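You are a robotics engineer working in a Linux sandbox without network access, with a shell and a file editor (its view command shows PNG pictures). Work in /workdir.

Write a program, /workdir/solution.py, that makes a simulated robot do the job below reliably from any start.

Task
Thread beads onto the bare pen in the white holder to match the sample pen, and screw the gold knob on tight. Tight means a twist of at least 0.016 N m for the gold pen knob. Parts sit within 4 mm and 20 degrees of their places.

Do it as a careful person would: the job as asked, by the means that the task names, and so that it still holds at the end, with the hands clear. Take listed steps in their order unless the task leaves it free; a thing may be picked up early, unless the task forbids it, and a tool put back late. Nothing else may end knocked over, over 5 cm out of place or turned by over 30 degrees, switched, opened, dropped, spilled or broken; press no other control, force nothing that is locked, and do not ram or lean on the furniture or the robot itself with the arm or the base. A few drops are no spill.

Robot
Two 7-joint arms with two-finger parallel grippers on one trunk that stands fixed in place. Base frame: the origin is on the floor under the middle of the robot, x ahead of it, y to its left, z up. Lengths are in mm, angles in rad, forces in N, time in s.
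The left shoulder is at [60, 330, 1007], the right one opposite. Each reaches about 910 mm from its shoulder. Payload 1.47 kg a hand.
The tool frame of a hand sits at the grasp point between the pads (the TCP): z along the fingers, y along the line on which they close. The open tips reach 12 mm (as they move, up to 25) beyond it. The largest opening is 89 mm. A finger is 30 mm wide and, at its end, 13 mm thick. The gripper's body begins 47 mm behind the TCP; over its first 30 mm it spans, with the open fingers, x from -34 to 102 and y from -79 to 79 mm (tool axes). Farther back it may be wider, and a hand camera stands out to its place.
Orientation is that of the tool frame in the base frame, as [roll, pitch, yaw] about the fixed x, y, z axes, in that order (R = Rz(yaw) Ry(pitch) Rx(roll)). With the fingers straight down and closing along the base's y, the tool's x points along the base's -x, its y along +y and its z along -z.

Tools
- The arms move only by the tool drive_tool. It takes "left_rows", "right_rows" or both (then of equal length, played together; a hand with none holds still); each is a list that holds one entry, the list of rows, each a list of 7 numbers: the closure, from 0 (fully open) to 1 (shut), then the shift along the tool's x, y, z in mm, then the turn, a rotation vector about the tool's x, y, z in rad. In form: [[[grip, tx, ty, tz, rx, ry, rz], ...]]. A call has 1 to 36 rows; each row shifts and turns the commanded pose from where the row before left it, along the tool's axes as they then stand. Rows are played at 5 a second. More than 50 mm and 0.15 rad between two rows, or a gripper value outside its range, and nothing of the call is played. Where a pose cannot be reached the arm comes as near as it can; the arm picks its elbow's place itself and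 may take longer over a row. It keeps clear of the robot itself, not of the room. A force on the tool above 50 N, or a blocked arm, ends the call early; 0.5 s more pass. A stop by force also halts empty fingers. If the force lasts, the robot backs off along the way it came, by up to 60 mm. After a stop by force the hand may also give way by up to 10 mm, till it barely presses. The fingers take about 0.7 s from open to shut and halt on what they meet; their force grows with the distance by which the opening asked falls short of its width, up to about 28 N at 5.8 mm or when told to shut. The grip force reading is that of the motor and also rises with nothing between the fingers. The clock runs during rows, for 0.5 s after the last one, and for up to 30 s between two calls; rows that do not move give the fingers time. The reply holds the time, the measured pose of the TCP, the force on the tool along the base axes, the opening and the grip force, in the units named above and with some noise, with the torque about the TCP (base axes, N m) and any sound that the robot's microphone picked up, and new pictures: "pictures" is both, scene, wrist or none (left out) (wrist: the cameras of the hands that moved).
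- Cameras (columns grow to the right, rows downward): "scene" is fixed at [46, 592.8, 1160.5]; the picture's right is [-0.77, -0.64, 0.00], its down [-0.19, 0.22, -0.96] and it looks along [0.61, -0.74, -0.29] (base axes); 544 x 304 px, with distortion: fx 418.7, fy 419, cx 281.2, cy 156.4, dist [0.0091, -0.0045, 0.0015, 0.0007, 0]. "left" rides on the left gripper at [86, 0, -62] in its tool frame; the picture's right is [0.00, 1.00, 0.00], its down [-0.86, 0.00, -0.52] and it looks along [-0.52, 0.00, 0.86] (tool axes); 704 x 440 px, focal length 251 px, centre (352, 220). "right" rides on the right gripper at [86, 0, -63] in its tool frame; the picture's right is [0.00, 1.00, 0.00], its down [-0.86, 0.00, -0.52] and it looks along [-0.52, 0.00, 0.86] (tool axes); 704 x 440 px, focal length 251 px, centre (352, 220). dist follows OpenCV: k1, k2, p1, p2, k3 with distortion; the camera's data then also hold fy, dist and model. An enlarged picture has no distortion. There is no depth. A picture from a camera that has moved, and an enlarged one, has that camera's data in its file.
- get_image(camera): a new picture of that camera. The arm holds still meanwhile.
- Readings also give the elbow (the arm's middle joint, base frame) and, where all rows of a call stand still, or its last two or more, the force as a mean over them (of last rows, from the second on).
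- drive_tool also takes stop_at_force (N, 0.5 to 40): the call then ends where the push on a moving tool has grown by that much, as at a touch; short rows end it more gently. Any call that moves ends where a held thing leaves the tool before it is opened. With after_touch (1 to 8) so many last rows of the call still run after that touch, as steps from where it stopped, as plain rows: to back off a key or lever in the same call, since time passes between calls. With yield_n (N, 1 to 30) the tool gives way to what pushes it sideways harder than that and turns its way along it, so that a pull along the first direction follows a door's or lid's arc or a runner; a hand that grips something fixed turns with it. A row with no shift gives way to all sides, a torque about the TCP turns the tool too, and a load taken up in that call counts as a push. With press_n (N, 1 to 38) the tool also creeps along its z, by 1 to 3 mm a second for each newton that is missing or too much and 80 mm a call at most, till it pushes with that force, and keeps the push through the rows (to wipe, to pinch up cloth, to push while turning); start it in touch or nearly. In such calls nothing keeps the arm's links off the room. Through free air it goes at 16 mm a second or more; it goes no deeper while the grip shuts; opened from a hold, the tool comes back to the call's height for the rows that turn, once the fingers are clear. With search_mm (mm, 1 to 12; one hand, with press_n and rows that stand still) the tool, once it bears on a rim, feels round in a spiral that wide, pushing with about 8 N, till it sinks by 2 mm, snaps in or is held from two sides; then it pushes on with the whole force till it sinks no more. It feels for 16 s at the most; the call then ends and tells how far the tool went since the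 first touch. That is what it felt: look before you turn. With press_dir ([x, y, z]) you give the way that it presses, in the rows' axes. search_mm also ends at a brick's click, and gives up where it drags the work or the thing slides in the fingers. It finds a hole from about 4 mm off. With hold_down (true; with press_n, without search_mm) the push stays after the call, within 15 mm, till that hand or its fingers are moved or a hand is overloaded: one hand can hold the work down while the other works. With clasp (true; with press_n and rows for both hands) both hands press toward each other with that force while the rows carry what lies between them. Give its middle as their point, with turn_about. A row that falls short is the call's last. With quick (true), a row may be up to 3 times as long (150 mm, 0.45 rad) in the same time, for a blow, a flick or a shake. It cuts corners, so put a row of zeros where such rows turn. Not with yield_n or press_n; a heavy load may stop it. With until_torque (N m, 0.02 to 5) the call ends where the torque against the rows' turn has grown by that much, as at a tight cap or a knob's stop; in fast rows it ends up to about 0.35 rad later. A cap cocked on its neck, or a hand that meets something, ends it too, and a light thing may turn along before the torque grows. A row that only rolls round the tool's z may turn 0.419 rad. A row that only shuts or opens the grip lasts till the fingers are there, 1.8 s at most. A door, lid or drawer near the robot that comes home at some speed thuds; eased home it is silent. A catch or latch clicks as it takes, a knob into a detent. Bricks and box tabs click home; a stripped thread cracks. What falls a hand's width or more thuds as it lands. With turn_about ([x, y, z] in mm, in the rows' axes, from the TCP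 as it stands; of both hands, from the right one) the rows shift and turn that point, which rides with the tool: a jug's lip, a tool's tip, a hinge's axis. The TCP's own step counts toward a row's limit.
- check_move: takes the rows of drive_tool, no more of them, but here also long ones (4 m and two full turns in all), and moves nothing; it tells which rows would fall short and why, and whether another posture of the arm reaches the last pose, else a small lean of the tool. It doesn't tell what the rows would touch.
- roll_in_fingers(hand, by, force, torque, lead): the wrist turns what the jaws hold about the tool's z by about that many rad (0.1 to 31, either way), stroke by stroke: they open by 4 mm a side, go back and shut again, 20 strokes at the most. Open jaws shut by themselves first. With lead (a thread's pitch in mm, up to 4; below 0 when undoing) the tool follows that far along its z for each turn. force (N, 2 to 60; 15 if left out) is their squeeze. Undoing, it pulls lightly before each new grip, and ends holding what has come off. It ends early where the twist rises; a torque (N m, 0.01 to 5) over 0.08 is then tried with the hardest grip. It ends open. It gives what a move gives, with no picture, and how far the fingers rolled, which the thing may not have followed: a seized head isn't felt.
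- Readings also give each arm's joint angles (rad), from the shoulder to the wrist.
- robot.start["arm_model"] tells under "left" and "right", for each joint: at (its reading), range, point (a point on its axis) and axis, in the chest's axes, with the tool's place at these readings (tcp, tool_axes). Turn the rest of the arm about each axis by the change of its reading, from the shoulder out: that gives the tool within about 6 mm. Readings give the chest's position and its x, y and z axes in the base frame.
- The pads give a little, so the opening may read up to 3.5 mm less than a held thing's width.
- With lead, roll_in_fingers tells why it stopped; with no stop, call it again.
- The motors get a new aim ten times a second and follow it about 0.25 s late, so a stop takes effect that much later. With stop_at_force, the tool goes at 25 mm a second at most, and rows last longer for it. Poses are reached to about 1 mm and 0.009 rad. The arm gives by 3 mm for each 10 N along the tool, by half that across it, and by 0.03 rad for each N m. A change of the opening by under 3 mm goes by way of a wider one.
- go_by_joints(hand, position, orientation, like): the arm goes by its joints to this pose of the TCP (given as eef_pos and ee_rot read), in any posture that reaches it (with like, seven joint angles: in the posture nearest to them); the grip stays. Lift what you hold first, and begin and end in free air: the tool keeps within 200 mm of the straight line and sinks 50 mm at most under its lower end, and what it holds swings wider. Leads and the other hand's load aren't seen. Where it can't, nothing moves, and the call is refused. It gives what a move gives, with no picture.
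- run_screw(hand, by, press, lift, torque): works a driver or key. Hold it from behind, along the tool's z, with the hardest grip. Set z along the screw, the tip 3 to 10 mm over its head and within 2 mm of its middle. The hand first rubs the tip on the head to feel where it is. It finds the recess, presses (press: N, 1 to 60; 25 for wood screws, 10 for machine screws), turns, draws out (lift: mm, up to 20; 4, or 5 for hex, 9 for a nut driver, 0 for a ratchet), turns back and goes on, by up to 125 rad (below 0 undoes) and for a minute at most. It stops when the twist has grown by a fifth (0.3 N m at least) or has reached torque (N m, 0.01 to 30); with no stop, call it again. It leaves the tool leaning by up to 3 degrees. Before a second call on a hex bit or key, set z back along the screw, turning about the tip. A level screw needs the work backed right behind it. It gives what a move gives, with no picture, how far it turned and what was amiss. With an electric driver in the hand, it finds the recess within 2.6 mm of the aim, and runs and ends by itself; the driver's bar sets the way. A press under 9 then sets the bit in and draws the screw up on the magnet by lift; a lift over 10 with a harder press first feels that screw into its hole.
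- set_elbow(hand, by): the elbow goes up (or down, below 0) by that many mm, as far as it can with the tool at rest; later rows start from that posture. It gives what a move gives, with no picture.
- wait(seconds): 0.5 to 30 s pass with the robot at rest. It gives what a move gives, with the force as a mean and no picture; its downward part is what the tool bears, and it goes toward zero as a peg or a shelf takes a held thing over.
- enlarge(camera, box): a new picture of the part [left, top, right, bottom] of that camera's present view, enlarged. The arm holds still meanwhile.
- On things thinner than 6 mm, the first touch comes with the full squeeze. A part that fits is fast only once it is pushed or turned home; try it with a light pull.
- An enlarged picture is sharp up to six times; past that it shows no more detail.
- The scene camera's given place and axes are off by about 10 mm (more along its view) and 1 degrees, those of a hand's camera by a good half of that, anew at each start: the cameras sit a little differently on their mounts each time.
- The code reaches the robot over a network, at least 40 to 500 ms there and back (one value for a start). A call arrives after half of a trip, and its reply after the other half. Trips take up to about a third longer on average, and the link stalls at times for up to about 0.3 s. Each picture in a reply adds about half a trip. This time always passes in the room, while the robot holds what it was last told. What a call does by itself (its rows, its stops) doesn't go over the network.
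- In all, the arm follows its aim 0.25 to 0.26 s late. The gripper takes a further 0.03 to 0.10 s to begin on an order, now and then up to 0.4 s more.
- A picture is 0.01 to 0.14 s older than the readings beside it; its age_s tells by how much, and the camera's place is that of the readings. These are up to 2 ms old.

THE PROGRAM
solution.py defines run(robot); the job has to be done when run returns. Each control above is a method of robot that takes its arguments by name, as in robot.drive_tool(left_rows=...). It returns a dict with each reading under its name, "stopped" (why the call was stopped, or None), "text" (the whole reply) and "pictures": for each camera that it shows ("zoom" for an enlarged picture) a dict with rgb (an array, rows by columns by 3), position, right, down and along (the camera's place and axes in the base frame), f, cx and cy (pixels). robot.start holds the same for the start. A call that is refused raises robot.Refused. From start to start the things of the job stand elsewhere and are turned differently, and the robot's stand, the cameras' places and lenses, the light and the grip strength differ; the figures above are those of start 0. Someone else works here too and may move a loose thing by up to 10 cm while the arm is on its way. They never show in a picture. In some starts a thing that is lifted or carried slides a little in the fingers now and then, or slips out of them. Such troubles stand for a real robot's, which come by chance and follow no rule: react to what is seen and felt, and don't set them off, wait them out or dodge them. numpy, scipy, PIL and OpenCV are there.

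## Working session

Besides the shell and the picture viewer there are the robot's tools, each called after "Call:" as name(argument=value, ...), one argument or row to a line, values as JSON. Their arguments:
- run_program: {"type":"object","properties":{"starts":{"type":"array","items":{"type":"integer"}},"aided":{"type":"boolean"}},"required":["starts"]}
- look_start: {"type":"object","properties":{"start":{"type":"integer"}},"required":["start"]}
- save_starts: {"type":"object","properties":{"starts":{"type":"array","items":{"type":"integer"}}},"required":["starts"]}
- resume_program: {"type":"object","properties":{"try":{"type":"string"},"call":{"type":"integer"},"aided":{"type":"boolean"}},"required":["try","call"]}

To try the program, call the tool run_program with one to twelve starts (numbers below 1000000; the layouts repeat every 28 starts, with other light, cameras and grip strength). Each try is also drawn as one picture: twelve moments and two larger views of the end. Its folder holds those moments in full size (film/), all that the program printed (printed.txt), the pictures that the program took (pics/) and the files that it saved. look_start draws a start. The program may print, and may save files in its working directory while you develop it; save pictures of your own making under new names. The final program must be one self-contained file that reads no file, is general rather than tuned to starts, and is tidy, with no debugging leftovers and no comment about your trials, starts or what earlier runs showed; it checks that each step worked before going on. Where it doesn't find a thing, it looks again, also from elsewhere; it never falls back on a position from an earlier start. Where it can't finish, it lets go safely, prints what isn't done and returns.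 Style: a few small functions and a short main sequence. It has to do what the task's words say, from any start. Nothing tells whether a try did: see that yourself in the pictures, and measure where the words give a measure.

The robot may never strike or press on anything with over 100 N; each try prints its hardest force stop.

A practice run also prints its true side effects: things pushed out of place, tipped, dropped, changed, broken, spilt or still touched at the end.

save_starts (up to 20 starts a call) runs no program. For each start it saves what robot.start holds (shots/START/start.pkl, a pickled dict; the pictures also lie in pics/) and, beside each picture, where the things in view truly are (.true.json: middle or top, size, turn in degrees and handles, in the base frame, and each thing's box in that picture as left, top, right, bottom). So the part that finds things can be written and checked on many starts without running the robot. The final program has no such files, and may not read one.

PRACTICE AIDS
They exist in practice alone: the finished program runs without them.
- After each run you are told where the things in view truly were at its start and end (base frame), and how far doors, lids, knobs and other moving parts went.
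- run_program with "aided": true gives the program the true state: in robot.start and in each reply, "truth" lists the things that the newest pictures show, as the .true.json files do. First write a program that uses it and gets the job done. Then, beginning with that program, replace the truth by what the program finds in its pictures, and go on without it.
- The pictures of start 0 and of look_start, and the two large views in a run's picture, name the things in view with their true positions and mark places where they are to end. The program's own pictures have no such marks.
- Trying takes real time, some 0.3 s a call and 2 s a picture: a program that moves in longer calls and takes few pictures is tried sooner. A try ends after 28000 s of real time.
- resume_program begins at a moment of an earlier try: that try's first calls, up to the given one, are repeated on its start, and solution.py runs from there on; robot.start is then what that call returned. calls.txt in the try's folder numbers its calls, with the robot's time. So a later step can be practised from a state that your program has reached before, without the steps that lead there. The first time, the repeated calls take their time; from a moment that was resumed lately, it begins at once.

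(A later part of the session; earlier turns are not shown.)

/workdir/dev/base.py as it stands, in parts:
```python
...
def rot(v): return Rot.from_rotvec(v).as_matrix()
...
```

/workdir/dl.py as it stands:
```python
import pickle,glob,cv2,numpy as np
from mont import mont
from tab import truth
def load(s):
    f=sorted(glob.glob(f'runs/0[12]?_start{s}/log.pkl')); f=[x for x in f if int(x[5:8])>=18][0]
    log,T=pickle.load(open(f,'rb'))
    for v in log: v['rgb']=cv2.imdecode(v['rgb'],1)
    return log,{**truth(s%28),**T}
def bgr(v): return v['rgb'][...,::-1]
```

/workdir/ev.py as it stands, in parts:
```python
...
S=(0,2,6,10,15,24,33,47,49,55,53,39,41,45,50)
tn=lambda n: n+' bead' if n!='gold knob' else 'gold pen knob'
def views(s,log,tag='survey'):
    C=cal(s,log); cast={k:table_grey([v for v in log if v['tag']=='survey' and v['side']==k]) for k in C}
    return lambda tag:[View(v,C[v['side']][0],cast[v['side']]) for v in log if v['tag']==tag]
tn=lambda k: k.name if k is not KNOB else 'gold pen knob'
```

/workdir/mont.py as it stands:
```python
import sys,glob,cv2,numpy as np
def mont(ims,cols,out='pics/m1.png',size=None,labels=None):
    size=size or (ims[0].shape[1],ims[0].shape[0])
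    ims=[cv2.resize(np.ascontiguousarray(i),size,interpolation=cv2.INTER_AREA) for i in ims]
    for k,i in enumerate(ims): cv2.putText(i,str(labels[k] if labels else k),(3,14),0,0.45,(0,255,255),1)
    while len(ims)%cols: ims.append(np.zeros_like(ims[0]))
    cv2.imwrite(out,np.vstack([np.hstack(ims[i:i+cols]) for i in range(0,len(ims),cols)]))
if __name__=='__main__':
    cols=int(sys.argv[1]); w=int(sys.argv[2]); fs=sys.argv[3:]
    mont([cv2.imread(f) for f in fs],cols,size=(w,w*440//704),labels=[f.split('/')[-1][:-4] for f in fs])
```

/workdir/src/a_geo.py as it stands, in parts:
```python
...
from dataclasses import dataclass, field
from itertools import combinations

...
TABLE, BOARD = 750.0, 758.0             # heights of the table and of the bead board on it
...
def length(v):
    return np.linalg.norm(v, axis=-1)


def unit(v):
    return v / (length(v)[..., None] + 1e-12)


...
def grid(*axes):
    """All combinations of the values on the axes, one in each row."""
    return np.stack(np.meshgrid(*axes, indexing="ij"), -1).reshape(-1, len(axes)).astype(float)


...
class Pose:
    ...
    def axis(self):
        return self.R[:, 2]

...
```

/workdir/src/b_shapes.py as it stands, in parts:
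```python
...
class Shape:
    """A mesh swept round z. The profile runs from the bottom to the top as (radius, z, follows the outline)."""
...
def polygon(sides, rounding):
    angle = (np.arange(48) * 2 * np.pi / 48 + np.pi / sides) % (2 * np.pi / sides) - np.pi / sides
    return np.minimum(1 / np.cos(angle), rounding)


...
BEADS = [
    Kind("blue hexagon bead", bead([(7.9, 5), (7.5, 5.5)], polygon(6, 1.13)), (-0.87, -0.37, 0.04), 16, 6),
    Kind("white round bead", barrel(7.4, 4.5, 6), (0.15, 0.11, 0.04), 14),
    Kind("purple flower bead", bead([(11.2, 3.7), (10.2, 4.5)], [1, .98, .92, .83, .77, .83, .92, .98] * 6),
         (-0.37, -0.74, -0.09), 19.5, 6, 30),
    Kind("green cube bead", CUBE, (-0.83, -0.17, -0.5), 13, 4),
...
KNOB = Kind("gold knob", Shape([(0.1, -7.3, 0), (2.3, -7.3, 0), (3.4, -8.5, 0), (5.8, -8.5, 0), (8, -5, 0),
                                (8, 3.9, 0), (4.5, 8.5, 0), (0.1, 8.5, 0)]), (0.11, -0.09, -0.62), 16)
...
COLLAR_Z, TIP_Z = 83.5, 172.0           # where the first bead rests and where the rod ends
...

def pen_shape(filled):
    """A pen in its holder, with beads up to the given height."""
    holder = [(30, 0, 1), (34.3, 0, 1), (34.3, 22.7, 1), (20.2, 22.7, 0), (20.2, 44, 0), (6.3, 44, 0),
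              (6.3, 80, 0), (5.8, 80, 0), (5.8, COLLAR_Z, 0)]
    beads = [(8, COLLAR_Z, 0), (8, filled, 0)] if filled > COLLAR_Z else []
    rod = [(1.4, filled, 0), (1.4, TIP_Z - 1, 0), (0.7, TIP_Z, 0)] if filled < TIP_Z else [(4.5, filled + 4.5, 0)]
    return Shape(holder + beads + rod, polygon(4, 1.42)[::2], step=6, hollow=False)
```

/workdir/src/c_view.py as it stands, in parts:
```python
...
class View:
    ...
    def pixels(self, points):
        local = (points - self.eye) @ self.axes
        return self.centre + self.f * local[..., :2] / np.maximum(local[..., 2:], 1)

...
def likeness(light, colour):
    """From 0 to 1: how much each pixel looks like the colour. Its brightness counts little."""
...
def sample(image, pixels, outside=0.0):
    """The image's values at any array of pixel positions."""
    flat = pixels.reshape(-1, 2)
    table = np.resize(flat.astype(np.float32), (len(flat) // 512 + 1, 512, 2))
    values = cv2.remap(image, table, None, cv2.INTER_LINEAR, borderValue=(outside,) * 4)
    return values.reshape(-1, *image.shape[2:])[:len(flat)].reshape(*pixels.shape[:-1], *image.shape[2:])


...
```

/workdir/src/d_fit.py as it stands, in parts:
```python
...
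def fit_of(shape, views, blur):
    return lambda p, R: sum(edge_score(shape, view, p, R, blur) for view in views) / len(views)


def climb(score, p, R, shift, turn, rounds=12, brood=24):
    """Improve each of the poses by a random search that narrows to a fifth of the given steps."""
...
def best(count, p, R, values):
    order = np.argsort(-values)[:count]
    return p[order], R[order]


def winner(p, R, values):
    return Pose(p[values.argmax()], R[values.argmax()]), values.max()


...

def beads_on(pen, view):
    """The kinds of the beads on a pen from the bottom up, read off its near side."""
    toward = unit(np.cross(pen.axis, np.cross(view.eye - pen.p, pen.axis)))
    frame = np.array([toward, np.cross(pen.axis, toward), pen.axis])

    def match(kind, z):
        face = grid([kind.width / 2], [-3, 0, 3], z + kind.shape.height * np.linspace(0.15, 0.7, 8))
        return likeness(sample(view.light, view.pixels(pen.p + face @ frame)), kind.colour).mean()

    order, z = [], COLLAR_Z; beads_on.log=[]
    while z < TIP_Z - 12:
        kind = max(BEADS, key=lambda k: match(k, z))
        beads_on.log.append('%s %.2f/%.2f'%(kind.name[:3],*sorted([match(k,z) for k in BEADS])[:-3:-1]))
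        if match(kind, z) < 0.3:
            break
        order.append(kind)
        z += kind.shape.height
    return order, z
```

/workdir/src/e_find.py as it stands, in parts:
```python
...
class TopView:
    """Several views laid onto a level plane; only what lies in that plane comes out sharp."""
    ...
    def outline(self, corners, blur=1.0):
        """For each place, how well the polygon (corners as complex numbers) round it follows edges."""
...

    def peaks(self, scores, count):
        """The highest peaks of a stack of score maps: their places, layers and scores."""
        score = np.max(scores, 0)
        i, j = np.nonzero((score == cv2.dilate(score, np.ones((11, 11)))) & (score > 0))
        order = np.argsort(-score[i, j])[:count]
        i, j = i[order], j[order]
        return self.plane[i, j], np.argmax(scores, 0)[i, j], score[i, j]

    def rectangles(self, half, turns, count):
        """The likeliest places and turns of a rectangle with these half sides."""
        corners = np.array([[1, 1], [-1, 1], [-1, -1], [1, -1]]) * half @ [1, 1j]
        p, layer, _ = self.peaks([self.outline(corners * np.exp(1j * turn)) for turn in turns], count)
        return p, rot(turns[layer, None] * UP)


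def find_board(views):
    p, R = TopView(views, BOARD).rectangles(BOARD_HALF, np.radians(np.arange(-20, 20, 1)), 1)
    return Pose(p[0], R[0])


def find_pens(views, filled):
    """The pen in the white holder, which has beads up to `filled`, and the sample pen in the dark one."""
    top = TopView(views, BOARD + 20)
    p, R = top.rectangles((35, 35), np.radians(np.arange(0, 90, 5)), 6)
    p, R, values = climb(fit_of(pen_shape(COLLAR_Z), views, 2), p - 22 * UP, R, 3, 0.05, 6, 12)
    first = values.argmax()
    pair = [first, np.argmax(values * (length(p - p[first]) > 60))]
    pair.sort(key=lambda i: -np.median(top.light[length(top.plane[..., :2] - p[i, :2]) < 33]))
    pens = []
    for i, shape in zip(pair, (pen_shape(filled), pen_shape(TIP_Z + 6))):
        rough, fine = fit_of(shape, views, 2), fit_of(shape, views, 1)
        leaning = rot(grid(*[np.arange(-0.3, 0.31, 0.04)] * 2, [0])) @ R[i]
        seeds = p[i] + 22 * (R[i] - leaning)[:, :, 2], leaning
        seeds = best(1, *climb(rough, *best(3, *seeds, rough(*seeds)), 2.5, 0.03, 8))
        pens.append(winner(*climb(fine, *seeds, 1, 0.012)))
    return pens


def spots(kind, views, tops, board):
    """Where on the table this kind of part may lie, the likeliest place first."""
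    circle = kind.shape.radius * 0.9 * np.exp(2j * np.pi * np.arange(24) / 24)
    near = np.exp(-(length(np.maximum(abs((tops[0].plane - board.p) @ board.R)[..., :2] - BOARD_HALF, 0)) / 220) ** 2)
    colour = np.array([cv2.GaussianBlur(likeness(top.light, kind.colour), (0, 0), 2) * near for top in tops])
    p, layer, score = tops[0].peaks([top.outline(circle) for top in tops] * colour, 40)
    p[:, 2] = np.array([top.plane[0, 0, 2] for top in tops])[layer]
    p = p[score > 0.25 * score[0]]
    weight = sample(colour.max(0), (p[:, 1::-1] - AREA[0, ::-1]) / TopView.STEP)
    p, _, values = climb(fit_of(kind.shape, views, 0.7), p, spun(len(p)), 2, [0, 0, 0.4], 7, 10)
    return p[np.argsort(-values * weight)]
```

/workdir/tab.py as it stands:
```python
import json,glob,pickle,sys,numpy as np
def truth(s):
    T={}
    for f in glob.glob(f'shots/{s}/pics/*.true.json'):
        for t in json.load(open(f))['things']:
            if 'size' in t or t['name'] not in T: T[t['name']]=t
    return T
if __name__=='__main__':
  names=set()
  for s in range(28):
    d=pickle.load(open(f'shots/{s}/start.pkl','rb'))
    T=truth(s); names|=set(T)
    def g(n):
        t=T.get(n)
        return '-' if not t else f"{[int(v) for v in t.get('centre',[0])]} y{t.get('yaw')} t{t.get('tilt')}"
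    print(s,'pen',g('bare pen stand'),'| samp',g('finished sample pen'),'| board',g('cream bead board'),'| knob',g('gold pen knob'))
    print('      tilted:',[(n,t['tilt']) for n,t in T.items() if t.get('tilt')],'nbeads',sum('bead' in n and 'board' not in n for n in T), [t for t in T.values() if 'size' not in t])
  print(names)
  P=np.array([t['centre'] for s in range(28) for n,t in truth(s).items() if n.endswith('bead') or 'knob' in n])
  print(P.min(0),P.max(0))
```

View /workdir/start0/pics/000_scene.png

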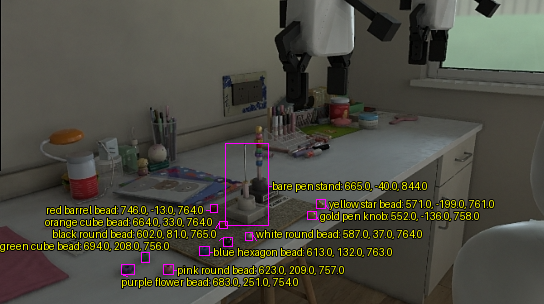

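```bash
cd /workdir && cat > t10.py <<'EOF'
from ev import *
Q={}
ims=[]
for s in S[int(sys.argv[1])::2]:
    log,T=load(s); W=views(s,log); V=W('survey'); t=time.time()
    P=find_pens(V,COLLAR_Z); Q[s]=[(p.p,p.R,v) for p,v in P]
    o=[]
    for (p,v),n,h in zip(P,('bare pen stand','finished sample pen'),(86,None)):
        c=np.array(T[n]['centre']); h=T[n]['size'][2]/2
        o.append(f"{p.p+h*p.axis-c} tilt {np.degrees(np.arccos(p.axis[2])):.1f}/{T[n]['tilt']} v{v:.0f}")
    print(s,o,'%.1f'%(time.time()-t),flush=True)
pickle.dump(Q,open(f'cache/pens{sys.argv[1]}.pkl','wb'))
EOF
(python t10.py 0 > o0.txt & python t10.py 1 > o1.txt; wait); cat o0.txt o1.txt
```

```text
0 ['[-1.37  0.05  0.76] tilt 0.2/0 v379', '[-1.33  0.25  1.69] tilt 0.2/0 v324'] 11.9
6 ['[-0.67 -0.42  1.01] tilt 0.3/0 v370', '[0.01 0.13 1.18] tilt 0.3/0 v308'] 7.1
15 ['[-1.31  0.49 -0.57] tilt 0.9/0 v207', '[-1.29  0.28  0.38] tilt 0.3/0 v257'] 6.3
33 ['[-0.67 -0.47  0.57] tilt 0.3/0 v372', '[-0.5  -0.18  0.11] tilt 0.3/0 v343'] 7.2
49 ['[-2.02 -0.44  1.33] tilt 1.3/1 v312', '[-1.37 -0.19  1.68] tilt 0.4/0 v315'] 6.4
53 ['[-0.13 -1.14 -1.55] tilt 1.1/0 v221', '[-0.48 -1.08 -0.57] tilt 0.5/0 v238'] 6.4
41 ['[-0.58 -0.49 -0.38] tilt 0.4/0 v331', '[0.25 0.01 0.58] tilt 0.5/0 v220'] 5.9
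50 ['[-0.96 -0.11  0.5 ] tilt 0.2/0 v376', '[-0.8  -0.02  0.98] tilt 0.2/0 v298'] 5.8
2 ['[ 0.03 -0.8   1.25] tilt 0.2/0 v338', '[0.12 0.1  0.39] tilt 0.4/0 v268'] 12.4
10 ['[-0.75  0.63 -0.55] tilt 14.0/14 v373', '[-0.8   0.67 -0.28] tilt 0.5/0 v330'] 7.1
24 ['[-0.07 -0.84  0.77] tilt 0.3/0 v316', '[ 0.01 -0.15 -0.87] tilt 0.2/0 v266'] 8.0
47 ['[-1.11 -0.9   1.52] tilt 0.2/0 v332', '[-1.49 -0.5   2.32] tilt 0.3/0 v302'] 7.4
55 ['[277.99 238.44  -4.72] tilt 18.7/11 v130', '[-0.4  -0.71  0.18] tilt 0.4/0 v265'] 5.8
39 ['[-0.07 -0.45 -0.86] tilt 0.1/0 v372', '[ 0.34 -0.9  -1.34] tilt 1.0/0 v298'] 6.3
45 ['[ 0.63  0.37 -1.4 ] tilt 0.1/0 v356', '[ 0.09  0.16 -1.23] tilt 0.3/0 v263'] 6.0
```

```bash
cd /workdir && cat > t11.py <<'EOF'
from ev import *
for s in (55,10,15,53):
    log,T=load(s); W=views(s,log); V=W('survey'); t=time.time()
    top = TopView(V, BOARD + 20)
    turns=np.radians(np.arange(0, 90, 5)); corners = np.array([[1, 1], [-1, 1], [-1, -1], [1, -1]]) * 35 @ [1, 1j]
    p,l,sc=top.peaks([top.outline(corners * np.exp(1j * turn)) for turn in turns],10)
    p, R = top.rectangles((35, 35), np.radians(np.arange(0, 90, 5)), 10)
    q, R, values = climb(fit_of(pen_shape(COLLAR_Z), V, 2), p - 22 * UP, R, 3, 0.05, 6, 12)
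    print(s,T['bare pen stand']['centre'],T['finished sample pen']['centre'],time.time()-t)
    print(np.c_[p,sc,q,values])
    if s==55: cv2.imwrite('pics/m1.png',cv2.resize(np.uint8(np.clip(np.exp(top.light)*110,0,255))[::-1,::-1,::-1],None,fx=2,fy=2))
EOF
python t11.py
```

```text
55 [489.0, -276.0, 842.0] [606.0, -206.0, 849.0] 5.428409576416016
[[ 606.5  -205.5   778.      0.37  606.5  -204.16  757.82  164.28]
 [ 488.   -262.5   778.      0.33  488.33 -261.21  756.65  100.29]
 [ 618.5  -205.5   778.      0.29  617.92 -205.46  755.16  116.84]
 [ 791.   -114.    778.      0.27  794.18 -114.55  754.2   100.63]
 [ 771.5   -57.    778.      0.22  772.75  -54.96  758.15  101.77]
 [ 795.5  -132.    778.      0.2   796.7  -127.02  754.48   78.01]
 [ 495.5  -189.    778.      0.18  494.96 -189.83  747.19   55.89]
 [ 473.   -265.5   778.      0.18  485.14 -264.97  745.96   83.65]
 [ 729.5  -160.5   778.      0.18  730.78 -163.36  749.14   73.82]
 [ 606.5    61.5   778.      0.18  606.84   62.96  743.71   88.52]]
10 [731.0, 20.0, 841.0] [662.0, -95.0, 849.0] 5.266694068908691
[[ 662.    -94.5   778.      0.4   661.32  -93.18  755.55  186.91]
 [ 711.5    21.    778.      0.35  712.45   21.63  755.28  154.16]
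 [ 662.    -81.    778.      0.29  661.92  -80.09  756.95  142.52]
 [ 648.5   -94.5   778.      0.27  647.92  -91.33  758.34  132.06]
 [ 839.    -16.5   778.      0.23  844.18  -16.37  752.17   82.74]
 [ 819.5    43.5   778.      0.2   822.65   43.06  763.3    76.93]
 [ 888.5  -409.5   778.      0.19  892.34 -410.8   760.08   24.95]
 [ 725.    408.    778.      0.19  727.63  408.18  755.99   52.85]
 [ 669.5   169.5   778.      0.18  674.21  167.09  748.47   40.  ]
 [ 777.5   -64.5   778.      0.17  778.85  -66.69  752.21   81.36]]
15 [609.0, -311.0, 836.0] [667.0, -197.0, 849.0] 5.093220472335815
[[ 666.5  -196.5   778.      0.39  666.03 -196.01  756.32  155.58]
 [ 608.   -306.    778.      0.35  607.71 -307.71  751.03  165.03]
 [ 837.5  -115.5   778.      0.27  839.07 -115.41  751.55   68.27]
 [ 818.    -57.    778.      0.22  822.14  -59.08  754.02   96.81]
 [ 842.   -130.5   778.      0.2   849.84 -130.9   751.42   64.99]
 [ 438.5  -346.5   778.      0.2   435.39 -346.92  756.03   23.65]
 [ 675.5    69.    778.      0.19  675.99   67.52  746.14   71.84]
 [ 668.   -127.5   778.      0.17  668.   -126.95  755.39   46.41]
 [ 776.   -159.    778.      0.17  777.45 -160.93  748.04   65.62]
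 [ 629.   -196.5   778.      0.17  627.95 -195.16  755.42   52.8 ]]
53 [552.0, -236.0, 844.0] [652.0, -210.0, 849.0] 5.860211133956909
[[ 551.   -237.    778.      0.37  551.65 -236.28  756.    184.84]
 [ 651.5  -210.    778.      0.37  652.44 -209.87  755.75  144.46]
 [ 653.   -198.    778.      0.27  654.   -200.4   755.07   98.17]
 [ 839.   -115.5   778.      0.26  845.68 -112.5   749.05   76.7 ]
 [ 819.5   -57.    778.      0.2   821.4   -50.82  759.49   93.26]
 [ 843.5  -132.    778.      0.19  851.04 -133.34  747.59   69.12]
 [ 779.   -162.    778.      0.19  783.07 -161.68  749.79   69.89]
 [ 660.5  -142.5   778.      0.18  660.13 -141.12  757.65   52.98]
 [ 687.5    54.    778.      0.17  690.51   53.84  745.17   69.47]
 [ 467.   -399.    778.      0.16  466.74 -400.19  754.79    9.04]]
```

View /workdir/pics/m1.png

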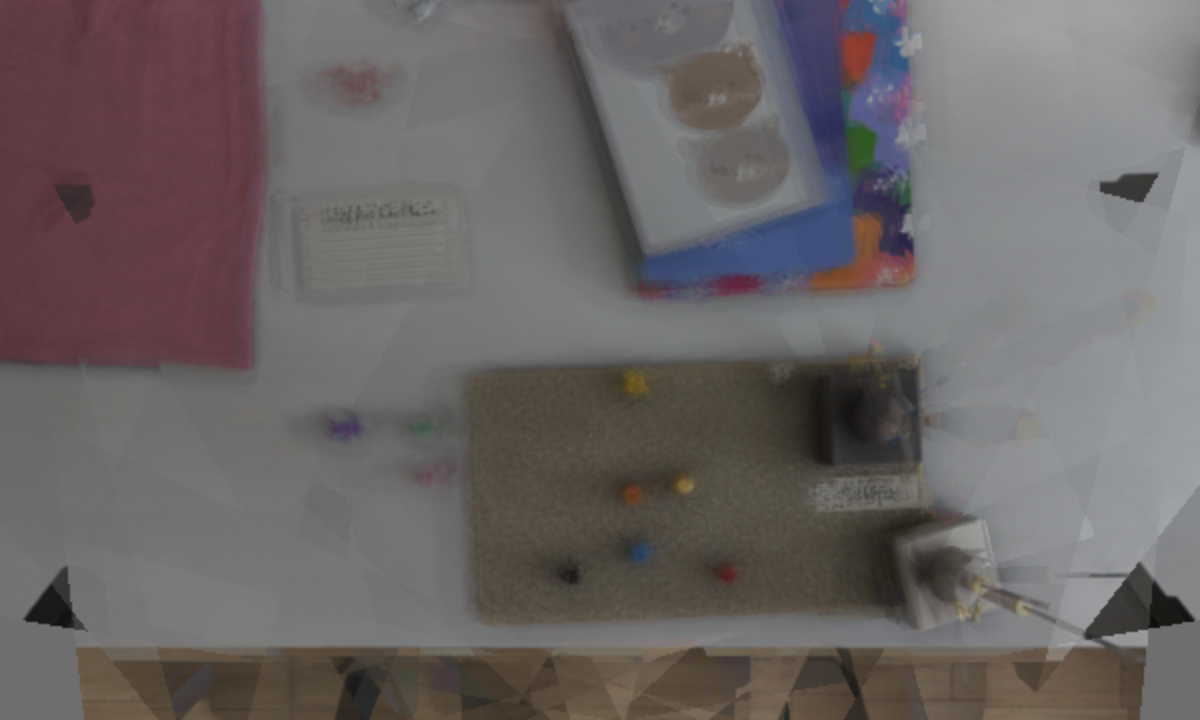

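```bash
cd /workdir && python - <<'EOF'
import re
s=open('src/e_find.py').read()
a=s.index('def find_pens'); b=s.index('def spots')
s=s[:a]+'''def fit_pen(shape, views, p, R):
    """The pose of a pen whose holder's top lies at p, upright or leaning."""
    rough, fine = fit_of(shape, views, 2), fit_of(shape, views, 1)
    leaning = rot(grid(*[np.arange(-0.3, 0.31, 0.05)] * 2, [0])) @ R
    seeds = p - 22 * leaning[:, :, 2], leaning
    seeds = best(1, *climb(rough, *best(3, *seeds, rough(*seeds)), 2.5, 0.03, 8))
    return winner(*climb(fine, *seeds, 1, 0.012))


def find_pens(views):
    """The pen in the white holder and the sample pen in the dark one."""
    top = TopView(views, BOARD + 20)
    places = zip(*top.rectangles((35, 35), np.radians(np.arange(0, 90, 5)), 4))
    pens = [pose for pose, _ in sorted((fit_pen(PEN, views, p, R) for p, R in places), key=lambda fit: -fit[1])[:2]]
    return sorted(pens, key=lambda pen: -np.median(top.light[length(top.plane[..., :2] - pen.p[:2]) < 33]))


'''+s[b:]
s=s.replace('''    def peaks(self, scores, count):
        """The highest peaks of a stack of score maps: their places, layers and scores."""
        score = np.max(scores, 0)
        i, j = np.nonzero((score == cv2.dilate(score, np.ones((11, 11)))) & (score > 0))''','''    def peaks(self, scores, count, apart):
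        """The highest peaks of a stack of score maps: their places, layers and scores."""
        score = np.max(scores, 0)
        around = np.ones((2 * int(apart / self.STEP) + 1,) * 2)
        i, j = np.nonzero((score == cv2.dilate(score, around)) & (score > 0))''')
s=s.replace("for turn in turns], count)","for turn in turns], count, 35)").replace("* colour, 40)","* colour, 40, 8)")
open('src/e_find.py','w').write(s)
s=open('src/b_shapes.py').read()
a=s.index('\n\ndef pen_shape')
s=s[:a]+'''PEN = Shape([(30, 0, 1), (34.3, 0, 1), (34.3, 22.7, 1), (20.2, 22.7, 0), (20.2, 44, 0), (6.3, 44, 0), (6.3, 80, 0),
             (5.8, 80, 0), (5.8, COLLAR_Z, 0), (1.4, COLLAR_Z, 0), (1.4, TIP_Z - 1, 0), (0.7, TIP_Z, 0)],
            polygon(4, 1.42)[::2], step=6, hollow=False)

'''
open('src/b_shapes.py','w').write(s)
EOF
cat > t10.py <<'EOF'
from ev import *
Q={}
ims=[]
for s in S[int(sys.argv[1])::2]:
    log,T=load(s); W=views(s,log); V=W('survey'); t=time.time()
    P=find_pens(V); Q[s]=[(p.p,p.R) for p in P]
    o=[]
    for p,n,h in zip(P,('bare pen stand','finished sample pen'),(86,None)):
        c=np.array(T[n]['centre']); h=T[n]['size'][2]/2
        o.append(f"{p.p+h*p.axis-c} tilt {np.degrees(np.arccos(p.axis[2])):.1f}/{T[n]['tilt']}")
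    print(s,o,'%.1f'%(time.time()-t),flush=True)
pickle.dump(Q,open(f'cache/pens{sys.argv[1]}.pkl','wb'))
EOF
(python t10.py 0 > o0.txt & python t10.py 1 > o1.txt; wait); cat o0.txt o1.txt
cat > t12.py <<'EOF'
from ev import *
PP={**pickle.load(open('cache/pens0.pkl','rb')),**pickle.load(open('cache/pens1.pkl','rb'))}
ims=[]
for s in S:
    log,T=load(s); W=views(s,log); pen=Pose(*PP[s][1])
    for v,view in zip([v for v in log if v['tag']=='finished sample pen'],W('finished sample pen')):
        toward = unit(np.cross(pen.axis, np.cross(view.eye - pen.p, pen.axis)))
        frame = np.array([toward, np.cross(pen.axis, toward), pen.axis])
        g=grid([7],np.arange(-16,16,.5),np.arange(190,60,-.33)); px=view.pixels(pen.p+g@frame).reshape(64,-1,2).transpose(1,0,2)
        im=sample(np.float32(bgr(v)),px); im=np.uint8(255*(im/255)**.6)
        for z in COLLAR_Z+np.cumsum([0]+[k.shape.height for k in BEADS[:7]]): cv2.line(im,(0,int((190-z)/.33)),(8,int((190-z)/.33)),(0,255,0))
        ims.append(im)
mont(ims,16)
EOF
python t12.py
```

```text
0 ['[-1.34 -0.    0.69] tilt 0.0/0', '[0.53 4.66 1.81] tilt 3.7/0'] 11.8
6 ['[-0.49 -0.4   1.03] tilt 0.2/0', '[-0.62 -4.71  1.17] tilt 4.6/0'] 10.0
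15 ['[-1.35  0.66 -0.61] tilt 0.8/0', '[-0.74 -6.2  -0.8 ] tilt 5.8/0'] 8.2
33 ['[-0.82 -0.45  0.7 ] tilt 0.2/0', '[-7.65 -0.53 -3.3 ] tilt 6.8/0'] 8.9
49 ['[-2.09 -0.52  1.44] tilt 1.3/1', '[-1.02 -4.78  1.17] tilt 4.3/0'] 10.6
53 ['[-0.11 -1.02 -1.34] tilt 1.1/0', '[-4.28 -2.34 -1.04] tilt 3.5/0'] 8.3
41 ['[-0.43 -0.28  0.11] tilt 0.2/0', '[-3.21 -2.46 -0.76] tilt 3.4/0'] 8.2
50 ['[-0.74 -0.2   0.79] tilt 0.2/0', '[-0.95 -4.46  0.05] tilt 4.0/0'] 11.4
2 ['[ 0.01 -0.79  1.29] tilt 0.4/0', '[-3.78 -2.27 -0.51] tilt 4.1/0'] 9.3
10 ['[-0.81  0.63 -0.51] tilt 14.0/14', '[-1.54 -4.44 -1.05] tilt 4.6/0'] 8.3
24 ['[-0.09 -0.74  1.24] tilt 0.4/0', '[ 4.6   2.33 -0.87] tilt 3.9/0'] 7.9
47 ['[-1.01 -0.63  1.2 ] tilt 0.5/0', '[-1.17 -5.69  0.65] tilt 4.9/0'] 9.3
55 ['[-0.29 -0.35  0.19] tilt 11.4/11', '[-3.74 -3.96 -1.04] tilt 4.3/0'] 9.1
39 ['[ 0.05 -0.59 -0.95] tilt 0.2/0', '[-3.07 -3.67 -2.52] tilt 3.9/0'] 9.9
45 ['[ 0.68  0.54 -1.14] tilt 0.1/0', '[-0.23 -3.81 -0.91] tilt 3.7/0'] 8.4
```

View /workdir/pics/m1.png

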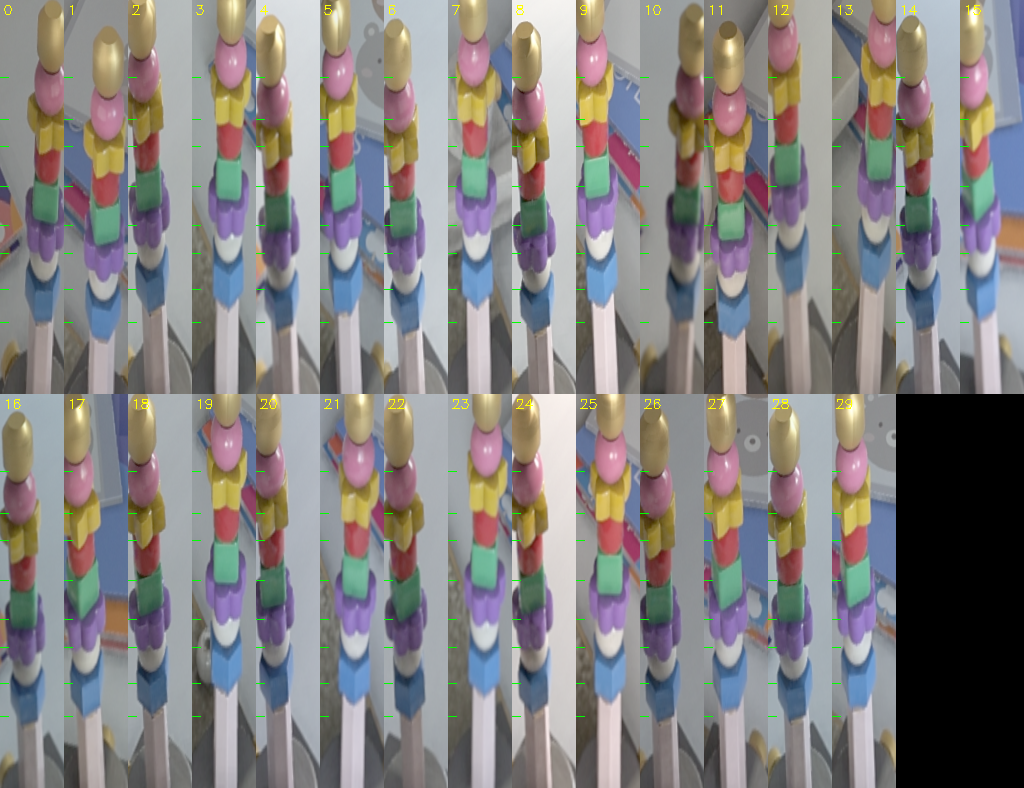

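```bash
cd /workdir && python - <<'EOF'
s=open('src/e_find.py').read()
a=s.index('def find_pens'); b=s.index('def spots')
s=s[:a]+'''def find_pens(views):
    """The pen in the white holder and the sample pen in the dark one."""
    top = TopView(views, BOARD + 20)
    p, R = top.rectangles((35, 35), np.radians(np.arange(0, 90, 5)), 4)
    poses, values = zip(*[fit_pen(BARE_PEN, views, *place) for place in zip(p, R)])
    dark, white = sorted(np.argsort(values)[-2:],
                         key=lambda i: np.median(top.light[length(top.plane - p[i]) < 33]))
    return poses[white], fit_pen(FULL_PEN, views, p[dark], R[dark])[0]


'''+s[b:]
open('src/e_find.py','w').write(s)
s=open('src/b_shapes.py').read()
a=s.index('PEN = Shape')
s=s[:a]+'''HOLDER = [(30, 0, 1), (34.3, 0, 1), (34.3, 22.7, 1), (20.2, 22.7, 0), (20.2, 44, 0), (6.3, 44, 0), (6.3, 80, 0),
          (5.8, 80, 0), (5.8, COLLAR_Z, 0)]
BARE_PEN, FULL_PEN = (Shape(HOLDER + [(r, COLLAR_Z, 0), (r, top, 0), (r / 2, top + r / 2, 0)], polygon(4, 1.42)[::2], 6, False)
                      for r, top in ((1.4, TIP_Z - 1), (8, TIP_Z + 6)))

'''
open('src/b_shapes.py','w').write(s)
s=open('src/d_fit.py').read()
a=s.index('def beads_on')
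s=s[:a]+'''def beads_on(pen, view):
    """The kinds of the beads on a pen from the bottom up, read as bands of colour on its near side."""
    toward = unit(np.cross(pen.axis, np.cross(view.eye - pen.p, pen.axis)))
    frame = np.array([np.cross(pen.axis, toward), toward, pen.axis])
    strip = grid(np.arange(-4, 4.1), [7], np.arange(COLLAR_Z + 3, TIP_Z + 8, 0.5)).reshape(9, -1, 3)
    light = sample(view.light, view.pixels(pen.p + strip @ frame))
    kinds = BEADS + [KNOB]
    match = np.array([likeness(light, kind.colour).mean(0) for kind in kinds])
    labels = cv2.medianBlur(np.uint8(match.argmax(0)[None]), 5)[0]
    bands = [kinds[k] for k, run in groupby(labels) if len(list(run)) >= 7]
    beads_on.log=[(kinds[k].name[:3],len(list(run))) for k, run in groupby(labels)]
    return [kind for kind, _ in groupby(takewhile(lambda kind: kind is not KNOB, bands))]

'''
open('src/d_fit.py','w').write(s)
s=open('src/a_geo.py').read().replace('import combinations','import combinations, groupby, takewhile')
open('src/a_geo.py','w').write(s)
EOF
(python t10.py 0 > o0.txt & python t10.py 1 > o1.txt; wait); cat o0.txt o1.txt | cut -d, -f2
cat > t13.py <<'EOF'
from ev import *
PP={**pickle.load(open('cache/pens0.pkl','rb')),**pickle.load(open('cache/pens1.pkl','rb'))}
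for s in S:
    log,T=load(s); W=views(s,log); pen=Pose(*PP[s][1])
    for v in W('finished sample pen'):
        o=beads_on(pen,v)
        print(s,o==BEADS[:7],' '.join(f'{a}{b}' for a,b in beads_on.log))
EOF
python t13.py
```

```text
 '[-1.27  0.19  1.32] tilt 0.1/0'] 14.3
 '[-0.02  0.14  1.41] tilt 0.3/0'] 12.7
 '[-1.13  0.25  0.5 ] tilt 0.2/0'] 16.1
 '[-0.52 -0.05  0.58] tilt 0.3/0'] 14.4
 '[-1.37 -0.02  1.64] tilt 0.2/0'] 14.7
 '[-0.59 -1.11 -0.48] tilt 0.5/0'] 22.6
 '[0.25 0.17 1.08] tilt 0.7/0'] 16.3
 '[-0.51 -0.07  1.3 ] tilt 0.2/0'] 23.8
 '[-0.02  0.26  0.89] tilt 0.4/0'] 14.2
 '[-0.72  0.64 -1.15] tilt 0.2/0'] 12.2
 '[-0.11 -0.21 -0.73] tilt 0.1/0'] 15.0
 '[-1.46 -0.59  2.62] tilt 0.4/0'] 14.8
 '[-0.5  -0.52  0.65] tilt 0.4/0'] 15.4
 '[ 0.29 -1.03 -1.09] tilt 1.0/0'] 20.6
 '[-0.15  0.27 -0.54] tilt 0.4/0'] 19.0
0 True blu24 whi12 pur25 gre25 red21 yel23 ora3 pin27 gol27
0 True blu22 whi13 pur24 gre26 red19 yel25 pin30 gol28
2 True blu27 whi13 pur25 gre24 red22 yel24 ora3 pin26 gol23
2 True blu22 whi13 pur25 gre26 red21 yel24 pin30 gol26
6 True blu24 whi12 pur28 gre22 gol3 red18 gol4 yel21 ora3 pin26 gol26
6 True blu22 whi13 pur24 gre26 red22 yel23 pin30 gol27
10 True blu23 whi13 pur25 gre24 red21 yel23 ora4 pin26 gol28
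10 True blu24 whi15 pur23 gre26 red21 yel23 ora3 pin27 gol25
15 True blu26 whi11 pur27 gre23 red19 yel28 pin28 gol25
15 True blu23 whi14 pur24 gre25 red22 yel23 pin31 gol25
24 False whi3 blu25 whi13 pur27 gre23 gol3 red16 ora2 gol10 yel15 ora3 pin26 gol21
24 True blu24 whi14 pur24 gre25 red22 yel24 pin29 gol25
33 True blu22 whi13 pur25 gre25 red22 yel23 ora3 pin28 gol26
33 True blu25 whi13 pur25 gre25 red21 yel24 ora3 pin27 gol24
47 True blu22 whi13 pur26 gre23 red21 yel24 ora3 pin27 gol28
47 True blu21 whi14 pur23 gre26 red20 yel25 pin30 gol28
49 True blu23 whi13 pur25 gre24 red21 ora3 yel21 ora3 pin27 gol27
49 True blu22 whi14 pur23 gre26 red20 yel25 ora3 pin27 gol27
55 True blu25 whi12 pur25 gre24 red22 yel24 ora3 pin27 gol25
55 True blu26 whi12 pur26 gre25 red21 yel24 pin31 gol22
53 True blu26 whi13 pur25 gre26 red22 ora3 yel23 pin26 gol23
53 True blu25 whi14 pur24 gre25 red20 yel24 ora3 pin28 gol24
39 False blu23 whi14 pur23 gre25 red21 gol9 yel16 ora3 pin26 gol27
39 True blu27 whi13 pur25 gre26 red21 yel23 ora3 pin28 gol21
41 True blu23 whi12 pur26 gre23 red20 gol6 yel20 ora3 pin25 gol29
41 True blu21 whi14 pur24 gre26 red21 yel24 pin31 gol26
45 True blu27 whi12 pur26 gre25 red21 yel26 pin26 gol24
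45 True blu24 whi13 pur24 gre26 red22 yel23 ora3 pin28 gol24
50 True blu24 whi13 pur26 gre23 red22 yel23 ora3 pin27 gol26
50 True blu21 whi13 pur24 gre26 red22 yel23 pin30 gol28
```

```bash
cd /workdir && python - <<'EOF'
s=open('src/d_fit.py').read()
a=s.index('def beads_on')
s=s[:a]+'''def beads_on(pen, view, low, high):
    """The kinds of the beads between two heights of a pen, read as bands of colour on its near side."""
    toward = unit(np.cross(pen.axis, np.cross(view.eye - pen.p, pen.axis)))
    frame = np.array([np.cross(pen.axis, toward), toward, pen.axis])
    strip = grid(np.arange(-4, 4.1), [7], np.arange(low + 3, high, 0.5)).reshape(9, -1, 3)
    light = sample(view.light, view.pixels(pen.p + strip @ frame))
    labels = np.argmax([likeness(light, kind.colour).mean(0) for kind in BEADS], 0)
    bands = [k for k, run in groupby(cv2.medianBlur(np.uint8([labels]), 5)[0]) if len(list(run)) >= 7]
    return [BEADS[k] for k, _ in groupby(bands)]

'''
open('src/d_fit.py','w').write(s)
s=open('src/a_geo.py').read().replace(', takewhile','')
open('src/a_geo.py','w').write(s)
EOF
cat > t13.py <<'EOF'
from ev import *
PP={**pickle.load(open('cache/pens0.pkl','rb')),**pickle.load(open('cache/pens1.pkl','rb'))}
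for s in S:
    log,T=load(s); W=views(s,log); pen=Pose(*PP[s][1])
    print(s,[beads_on(pen,v,COLLAR_Z,TIP_Z-12)==BEADS[:7] for v in W('finished sample pen')],end=' ')
    V=W('survey'); tops=[TopView(V,z) for z in(757,765)]; b=find_board(V)
    for k in BEADS[7:]:
        P=spots(k,V,tops,b); d=length(P[:,:2]-T[tn(k)]['centre'][:2]); print(k.name[:5],d.argmin(),'%.1f'%d.min(),end=' ')
    print()
EOF
python t13.py; ls runs/012_start1/pics | grep png | tr '\n' ' '; python tab.py | tail -1
```

```text
0 [True, True] black 0 1.0 orang 0 1.7 
2 [True, True] black 0 1.6 orang 0 0.8 
6 [True, True] black 0 0.6 orang 0 1.2 
10 [True, True] black 0 0.6 orang 0 1.0 
15 [True, True] black 0 1.5 orang 0 0.9 
24 [True, True] black 0 1.3 orang 0 1.1 
33 [True, True] black 0 0.5 orang 0 0.6 
47 [True, True] black 0 1.3 orang 0 1.7 
49 [True, True] black 0 1.3 orang 0 2.1 
55 [True, True] black 0 0.5 orang 0 0.7 
53 [True, True] black 0 0.4 orang 0 0.7 
39 [True, True] black 0 0.6 orang 0 1.2 
41 [True, True] black 0 0.6 orang 0 0.2 
45 [True, True] black 0 0.8 orang 0 1.2 
50 [True, True] black 0 1.2 orang 0 0.6 
000_left.png 000_right.png 000_scene.png 008_zoom.png 013_zoom.png 017_zoom.png 020_zoom.png 024_zoom.png 026_scene.png 032_zoom.png 037_zoom.png 041_zoom.png 044_zoom.png 047_zoom.png 049_scene.png 055_zoom.png 060_zoom.png 064_zoom.png 067_zoom.png 070_zoom.png 073_scene.png 078_zoom.png 083_zoom.png 086_zoom.png 089_zoom.png 092_zoom.png 094_scene.png 098_zoom.png 103_zoom.png 107_zoom.png 110_zoom.png 113_zoom.png 115_scene.png [ 436. -289.  754.] [791. 334. 766.]
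```

```bash
cd /workdir && python mont.py 3 460 runs/012_start1/pics/{013,017,020,037,041,044,060,064,067,083,086,107}_zoom.png
```

```text
(no output)
```

View /workdir/pics/m1.png

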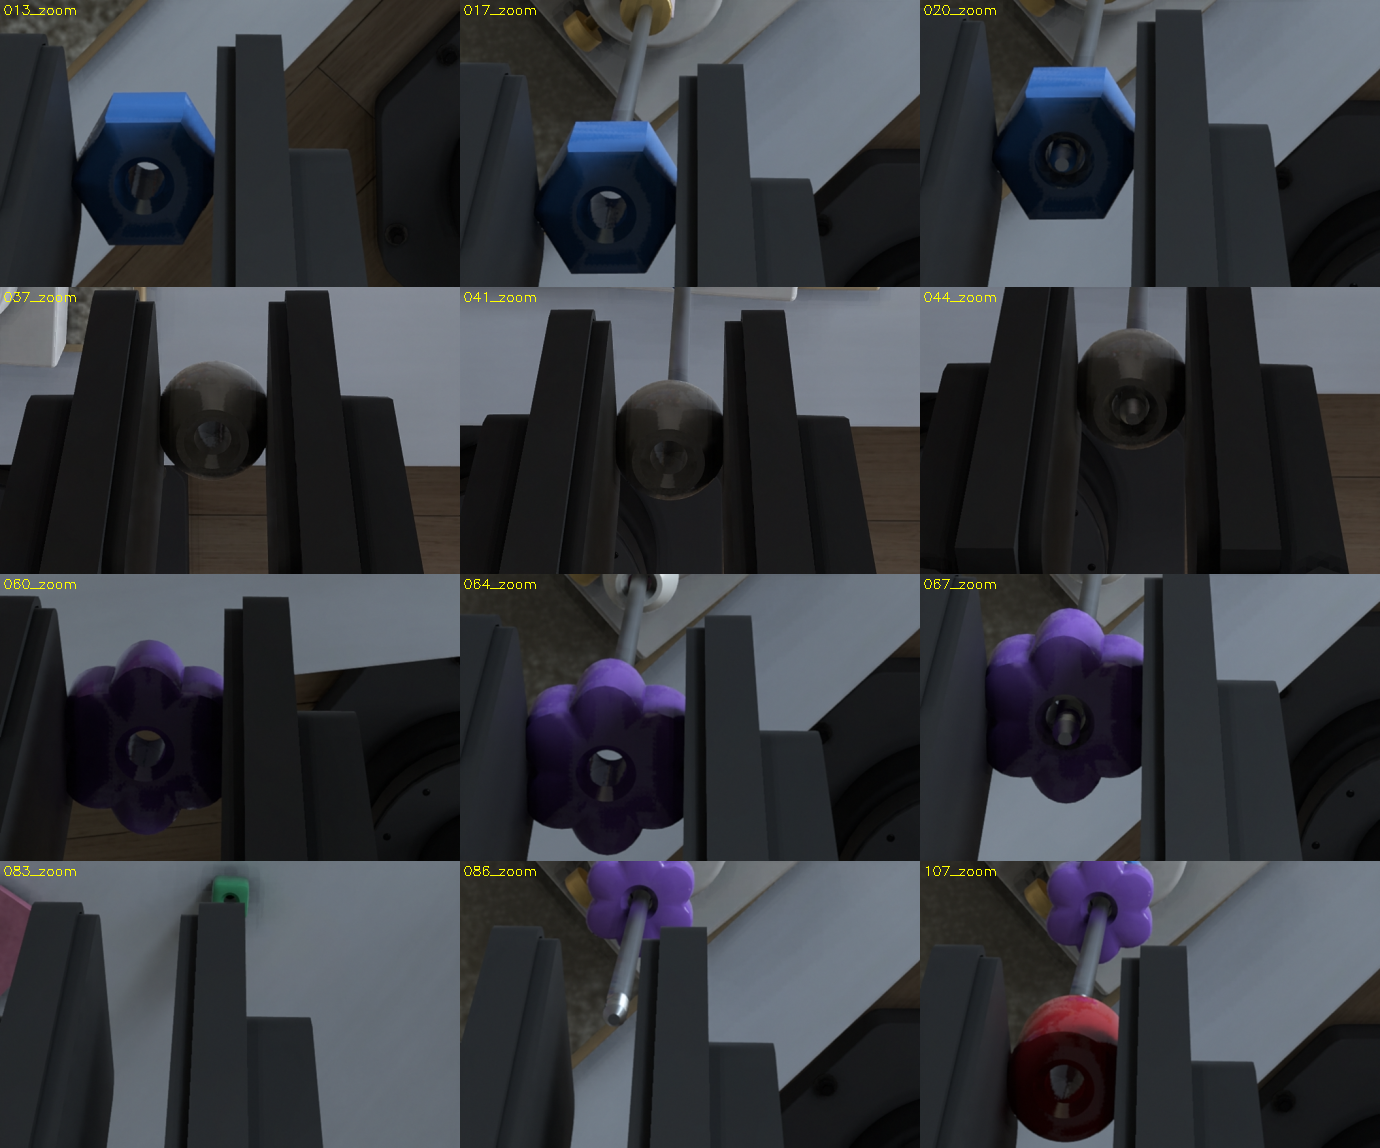

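```bash
cd /workdir && python - <<'EOF'
import pickle,numpy as np
d=pickle.load(open('shots/0/start.pkl','rb'))
m=d['arm_model']['left']
print(type(m), m.keys() if hasattr(m,'keys') else len(m))
print(str(m)[:1500]); print(d.keys())
for s in (0,3,7,11,19):
    d=pickle.load(open(f'shots/{s}/start.pkl','rb')); p=d['pictures']['left']; print(p['rgb'].shape,p['f'],p['cx'],p['cy'],d['chest position'],p.keys())
EOF
grep -h -i -m3 "knob" runs/017_start1/*.txt | cut -c1-400; ls runs/017_start1
```

```text
<class 'dict'> dict_keys(['at', 'range', 'point', 'axis', 'slides', 'tcp', 'tool_axes'])
{'at': [0.90705, -0.33371, -0.24906, 2.03278, -0.08186, 1.43344, -2.45934], 'range': [[-3.05433, 3.05433], [-2.02458, 2.05949], [-3.05433, 3.05433], [-0.05236, 3.15905], [-3.05433, 3.05433], [-1.65806, 3.10669], [-3.05433, 3.05433]], 'point': [[60.0, 330.0, 0.0], [60.0, 330.0, 0.0], [0.9, 405.6, 276.8], [40.7, 375.7, 293.5], [316.2, 159.9, 323.1], [316.2, 159.9, 323.1], [375.2, 112.0, 226.1]], 'axis': [[0.0, 0.0, -1.0], [0.7877, 0.6161, 0.0], [0.2018, -0.258, -0.9448], [0.6199, 0.7805, -0.0807], [-0.7687, 0.6247, 0.137], [0.6307, 0.776, 0.0003], [-0.0002, -0.0003, 1.0]], 'slides': [False, False, False, False, False, False, False], 'tcp': [375.2, 112.1, 76.3], 'tool_axes': [[-1.0, 0.0002, -0.0002], [0.0002, 1.0, 0.0003], [0.0002, 0.0003, -1.0]]}
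dict_keys(['stopped', 'text', 'time_s', 'left_eef_pos', 'left_ee_rot', 'left_force', 'left_moment', 'left_grip_width', 'left_gripper_force', 'left_joint angles', 'left_elbow', 'right_eef_pos', 'right_ee_rot', 'right_force', 'right_moment', 'right_grip_width', 'right_gripper_force', 'right_joint angles', 'right_elbow', 'chest position', 'chest axes', 'pictures', 'arm_model'])
(440, 704, 3) 251.1 352.0 220.0 [-0.1, -0.0, 1006.9] dict_keys(['position', 'right', 'down', 'along', 'f', 'cx', 'cy', 'age_s', 'rgb'])
(440, 704, 3) 251.1 352.0 220.0 [-0.1, 0.2, 1007.0] dict_keys(['position', 'right', 'down', 'along', 'f', 'cx', 'cy', 'age_s', 'rgb'])
(440, 704, 3) 251.1 352.0 220.0 [0.2, 0.0, 1007.0] dict_keys(['position', 'right', 'down', 'along', 'f', 'cx', 'cy', 'age_s', 'rgb'])
(440, 704, 3) 251.1 352.0 220.0 [0.1, -0.0, 1007.0] dict_keys(['position', 'right', 'down', 'along', 'f', 'cx', 'cy', 'age_s', 'rgb'])
(440, 704, 3) 251.1 352.0 220.0 [-0.1, -0.1, 1007.1] dict_keys(['position', 'right', 'down', 'along', 'f', 'cx', 'cy', 'age_s', 'rgb'])
calls.txt
film
film.png
pics
printed.txt
solution.py
```

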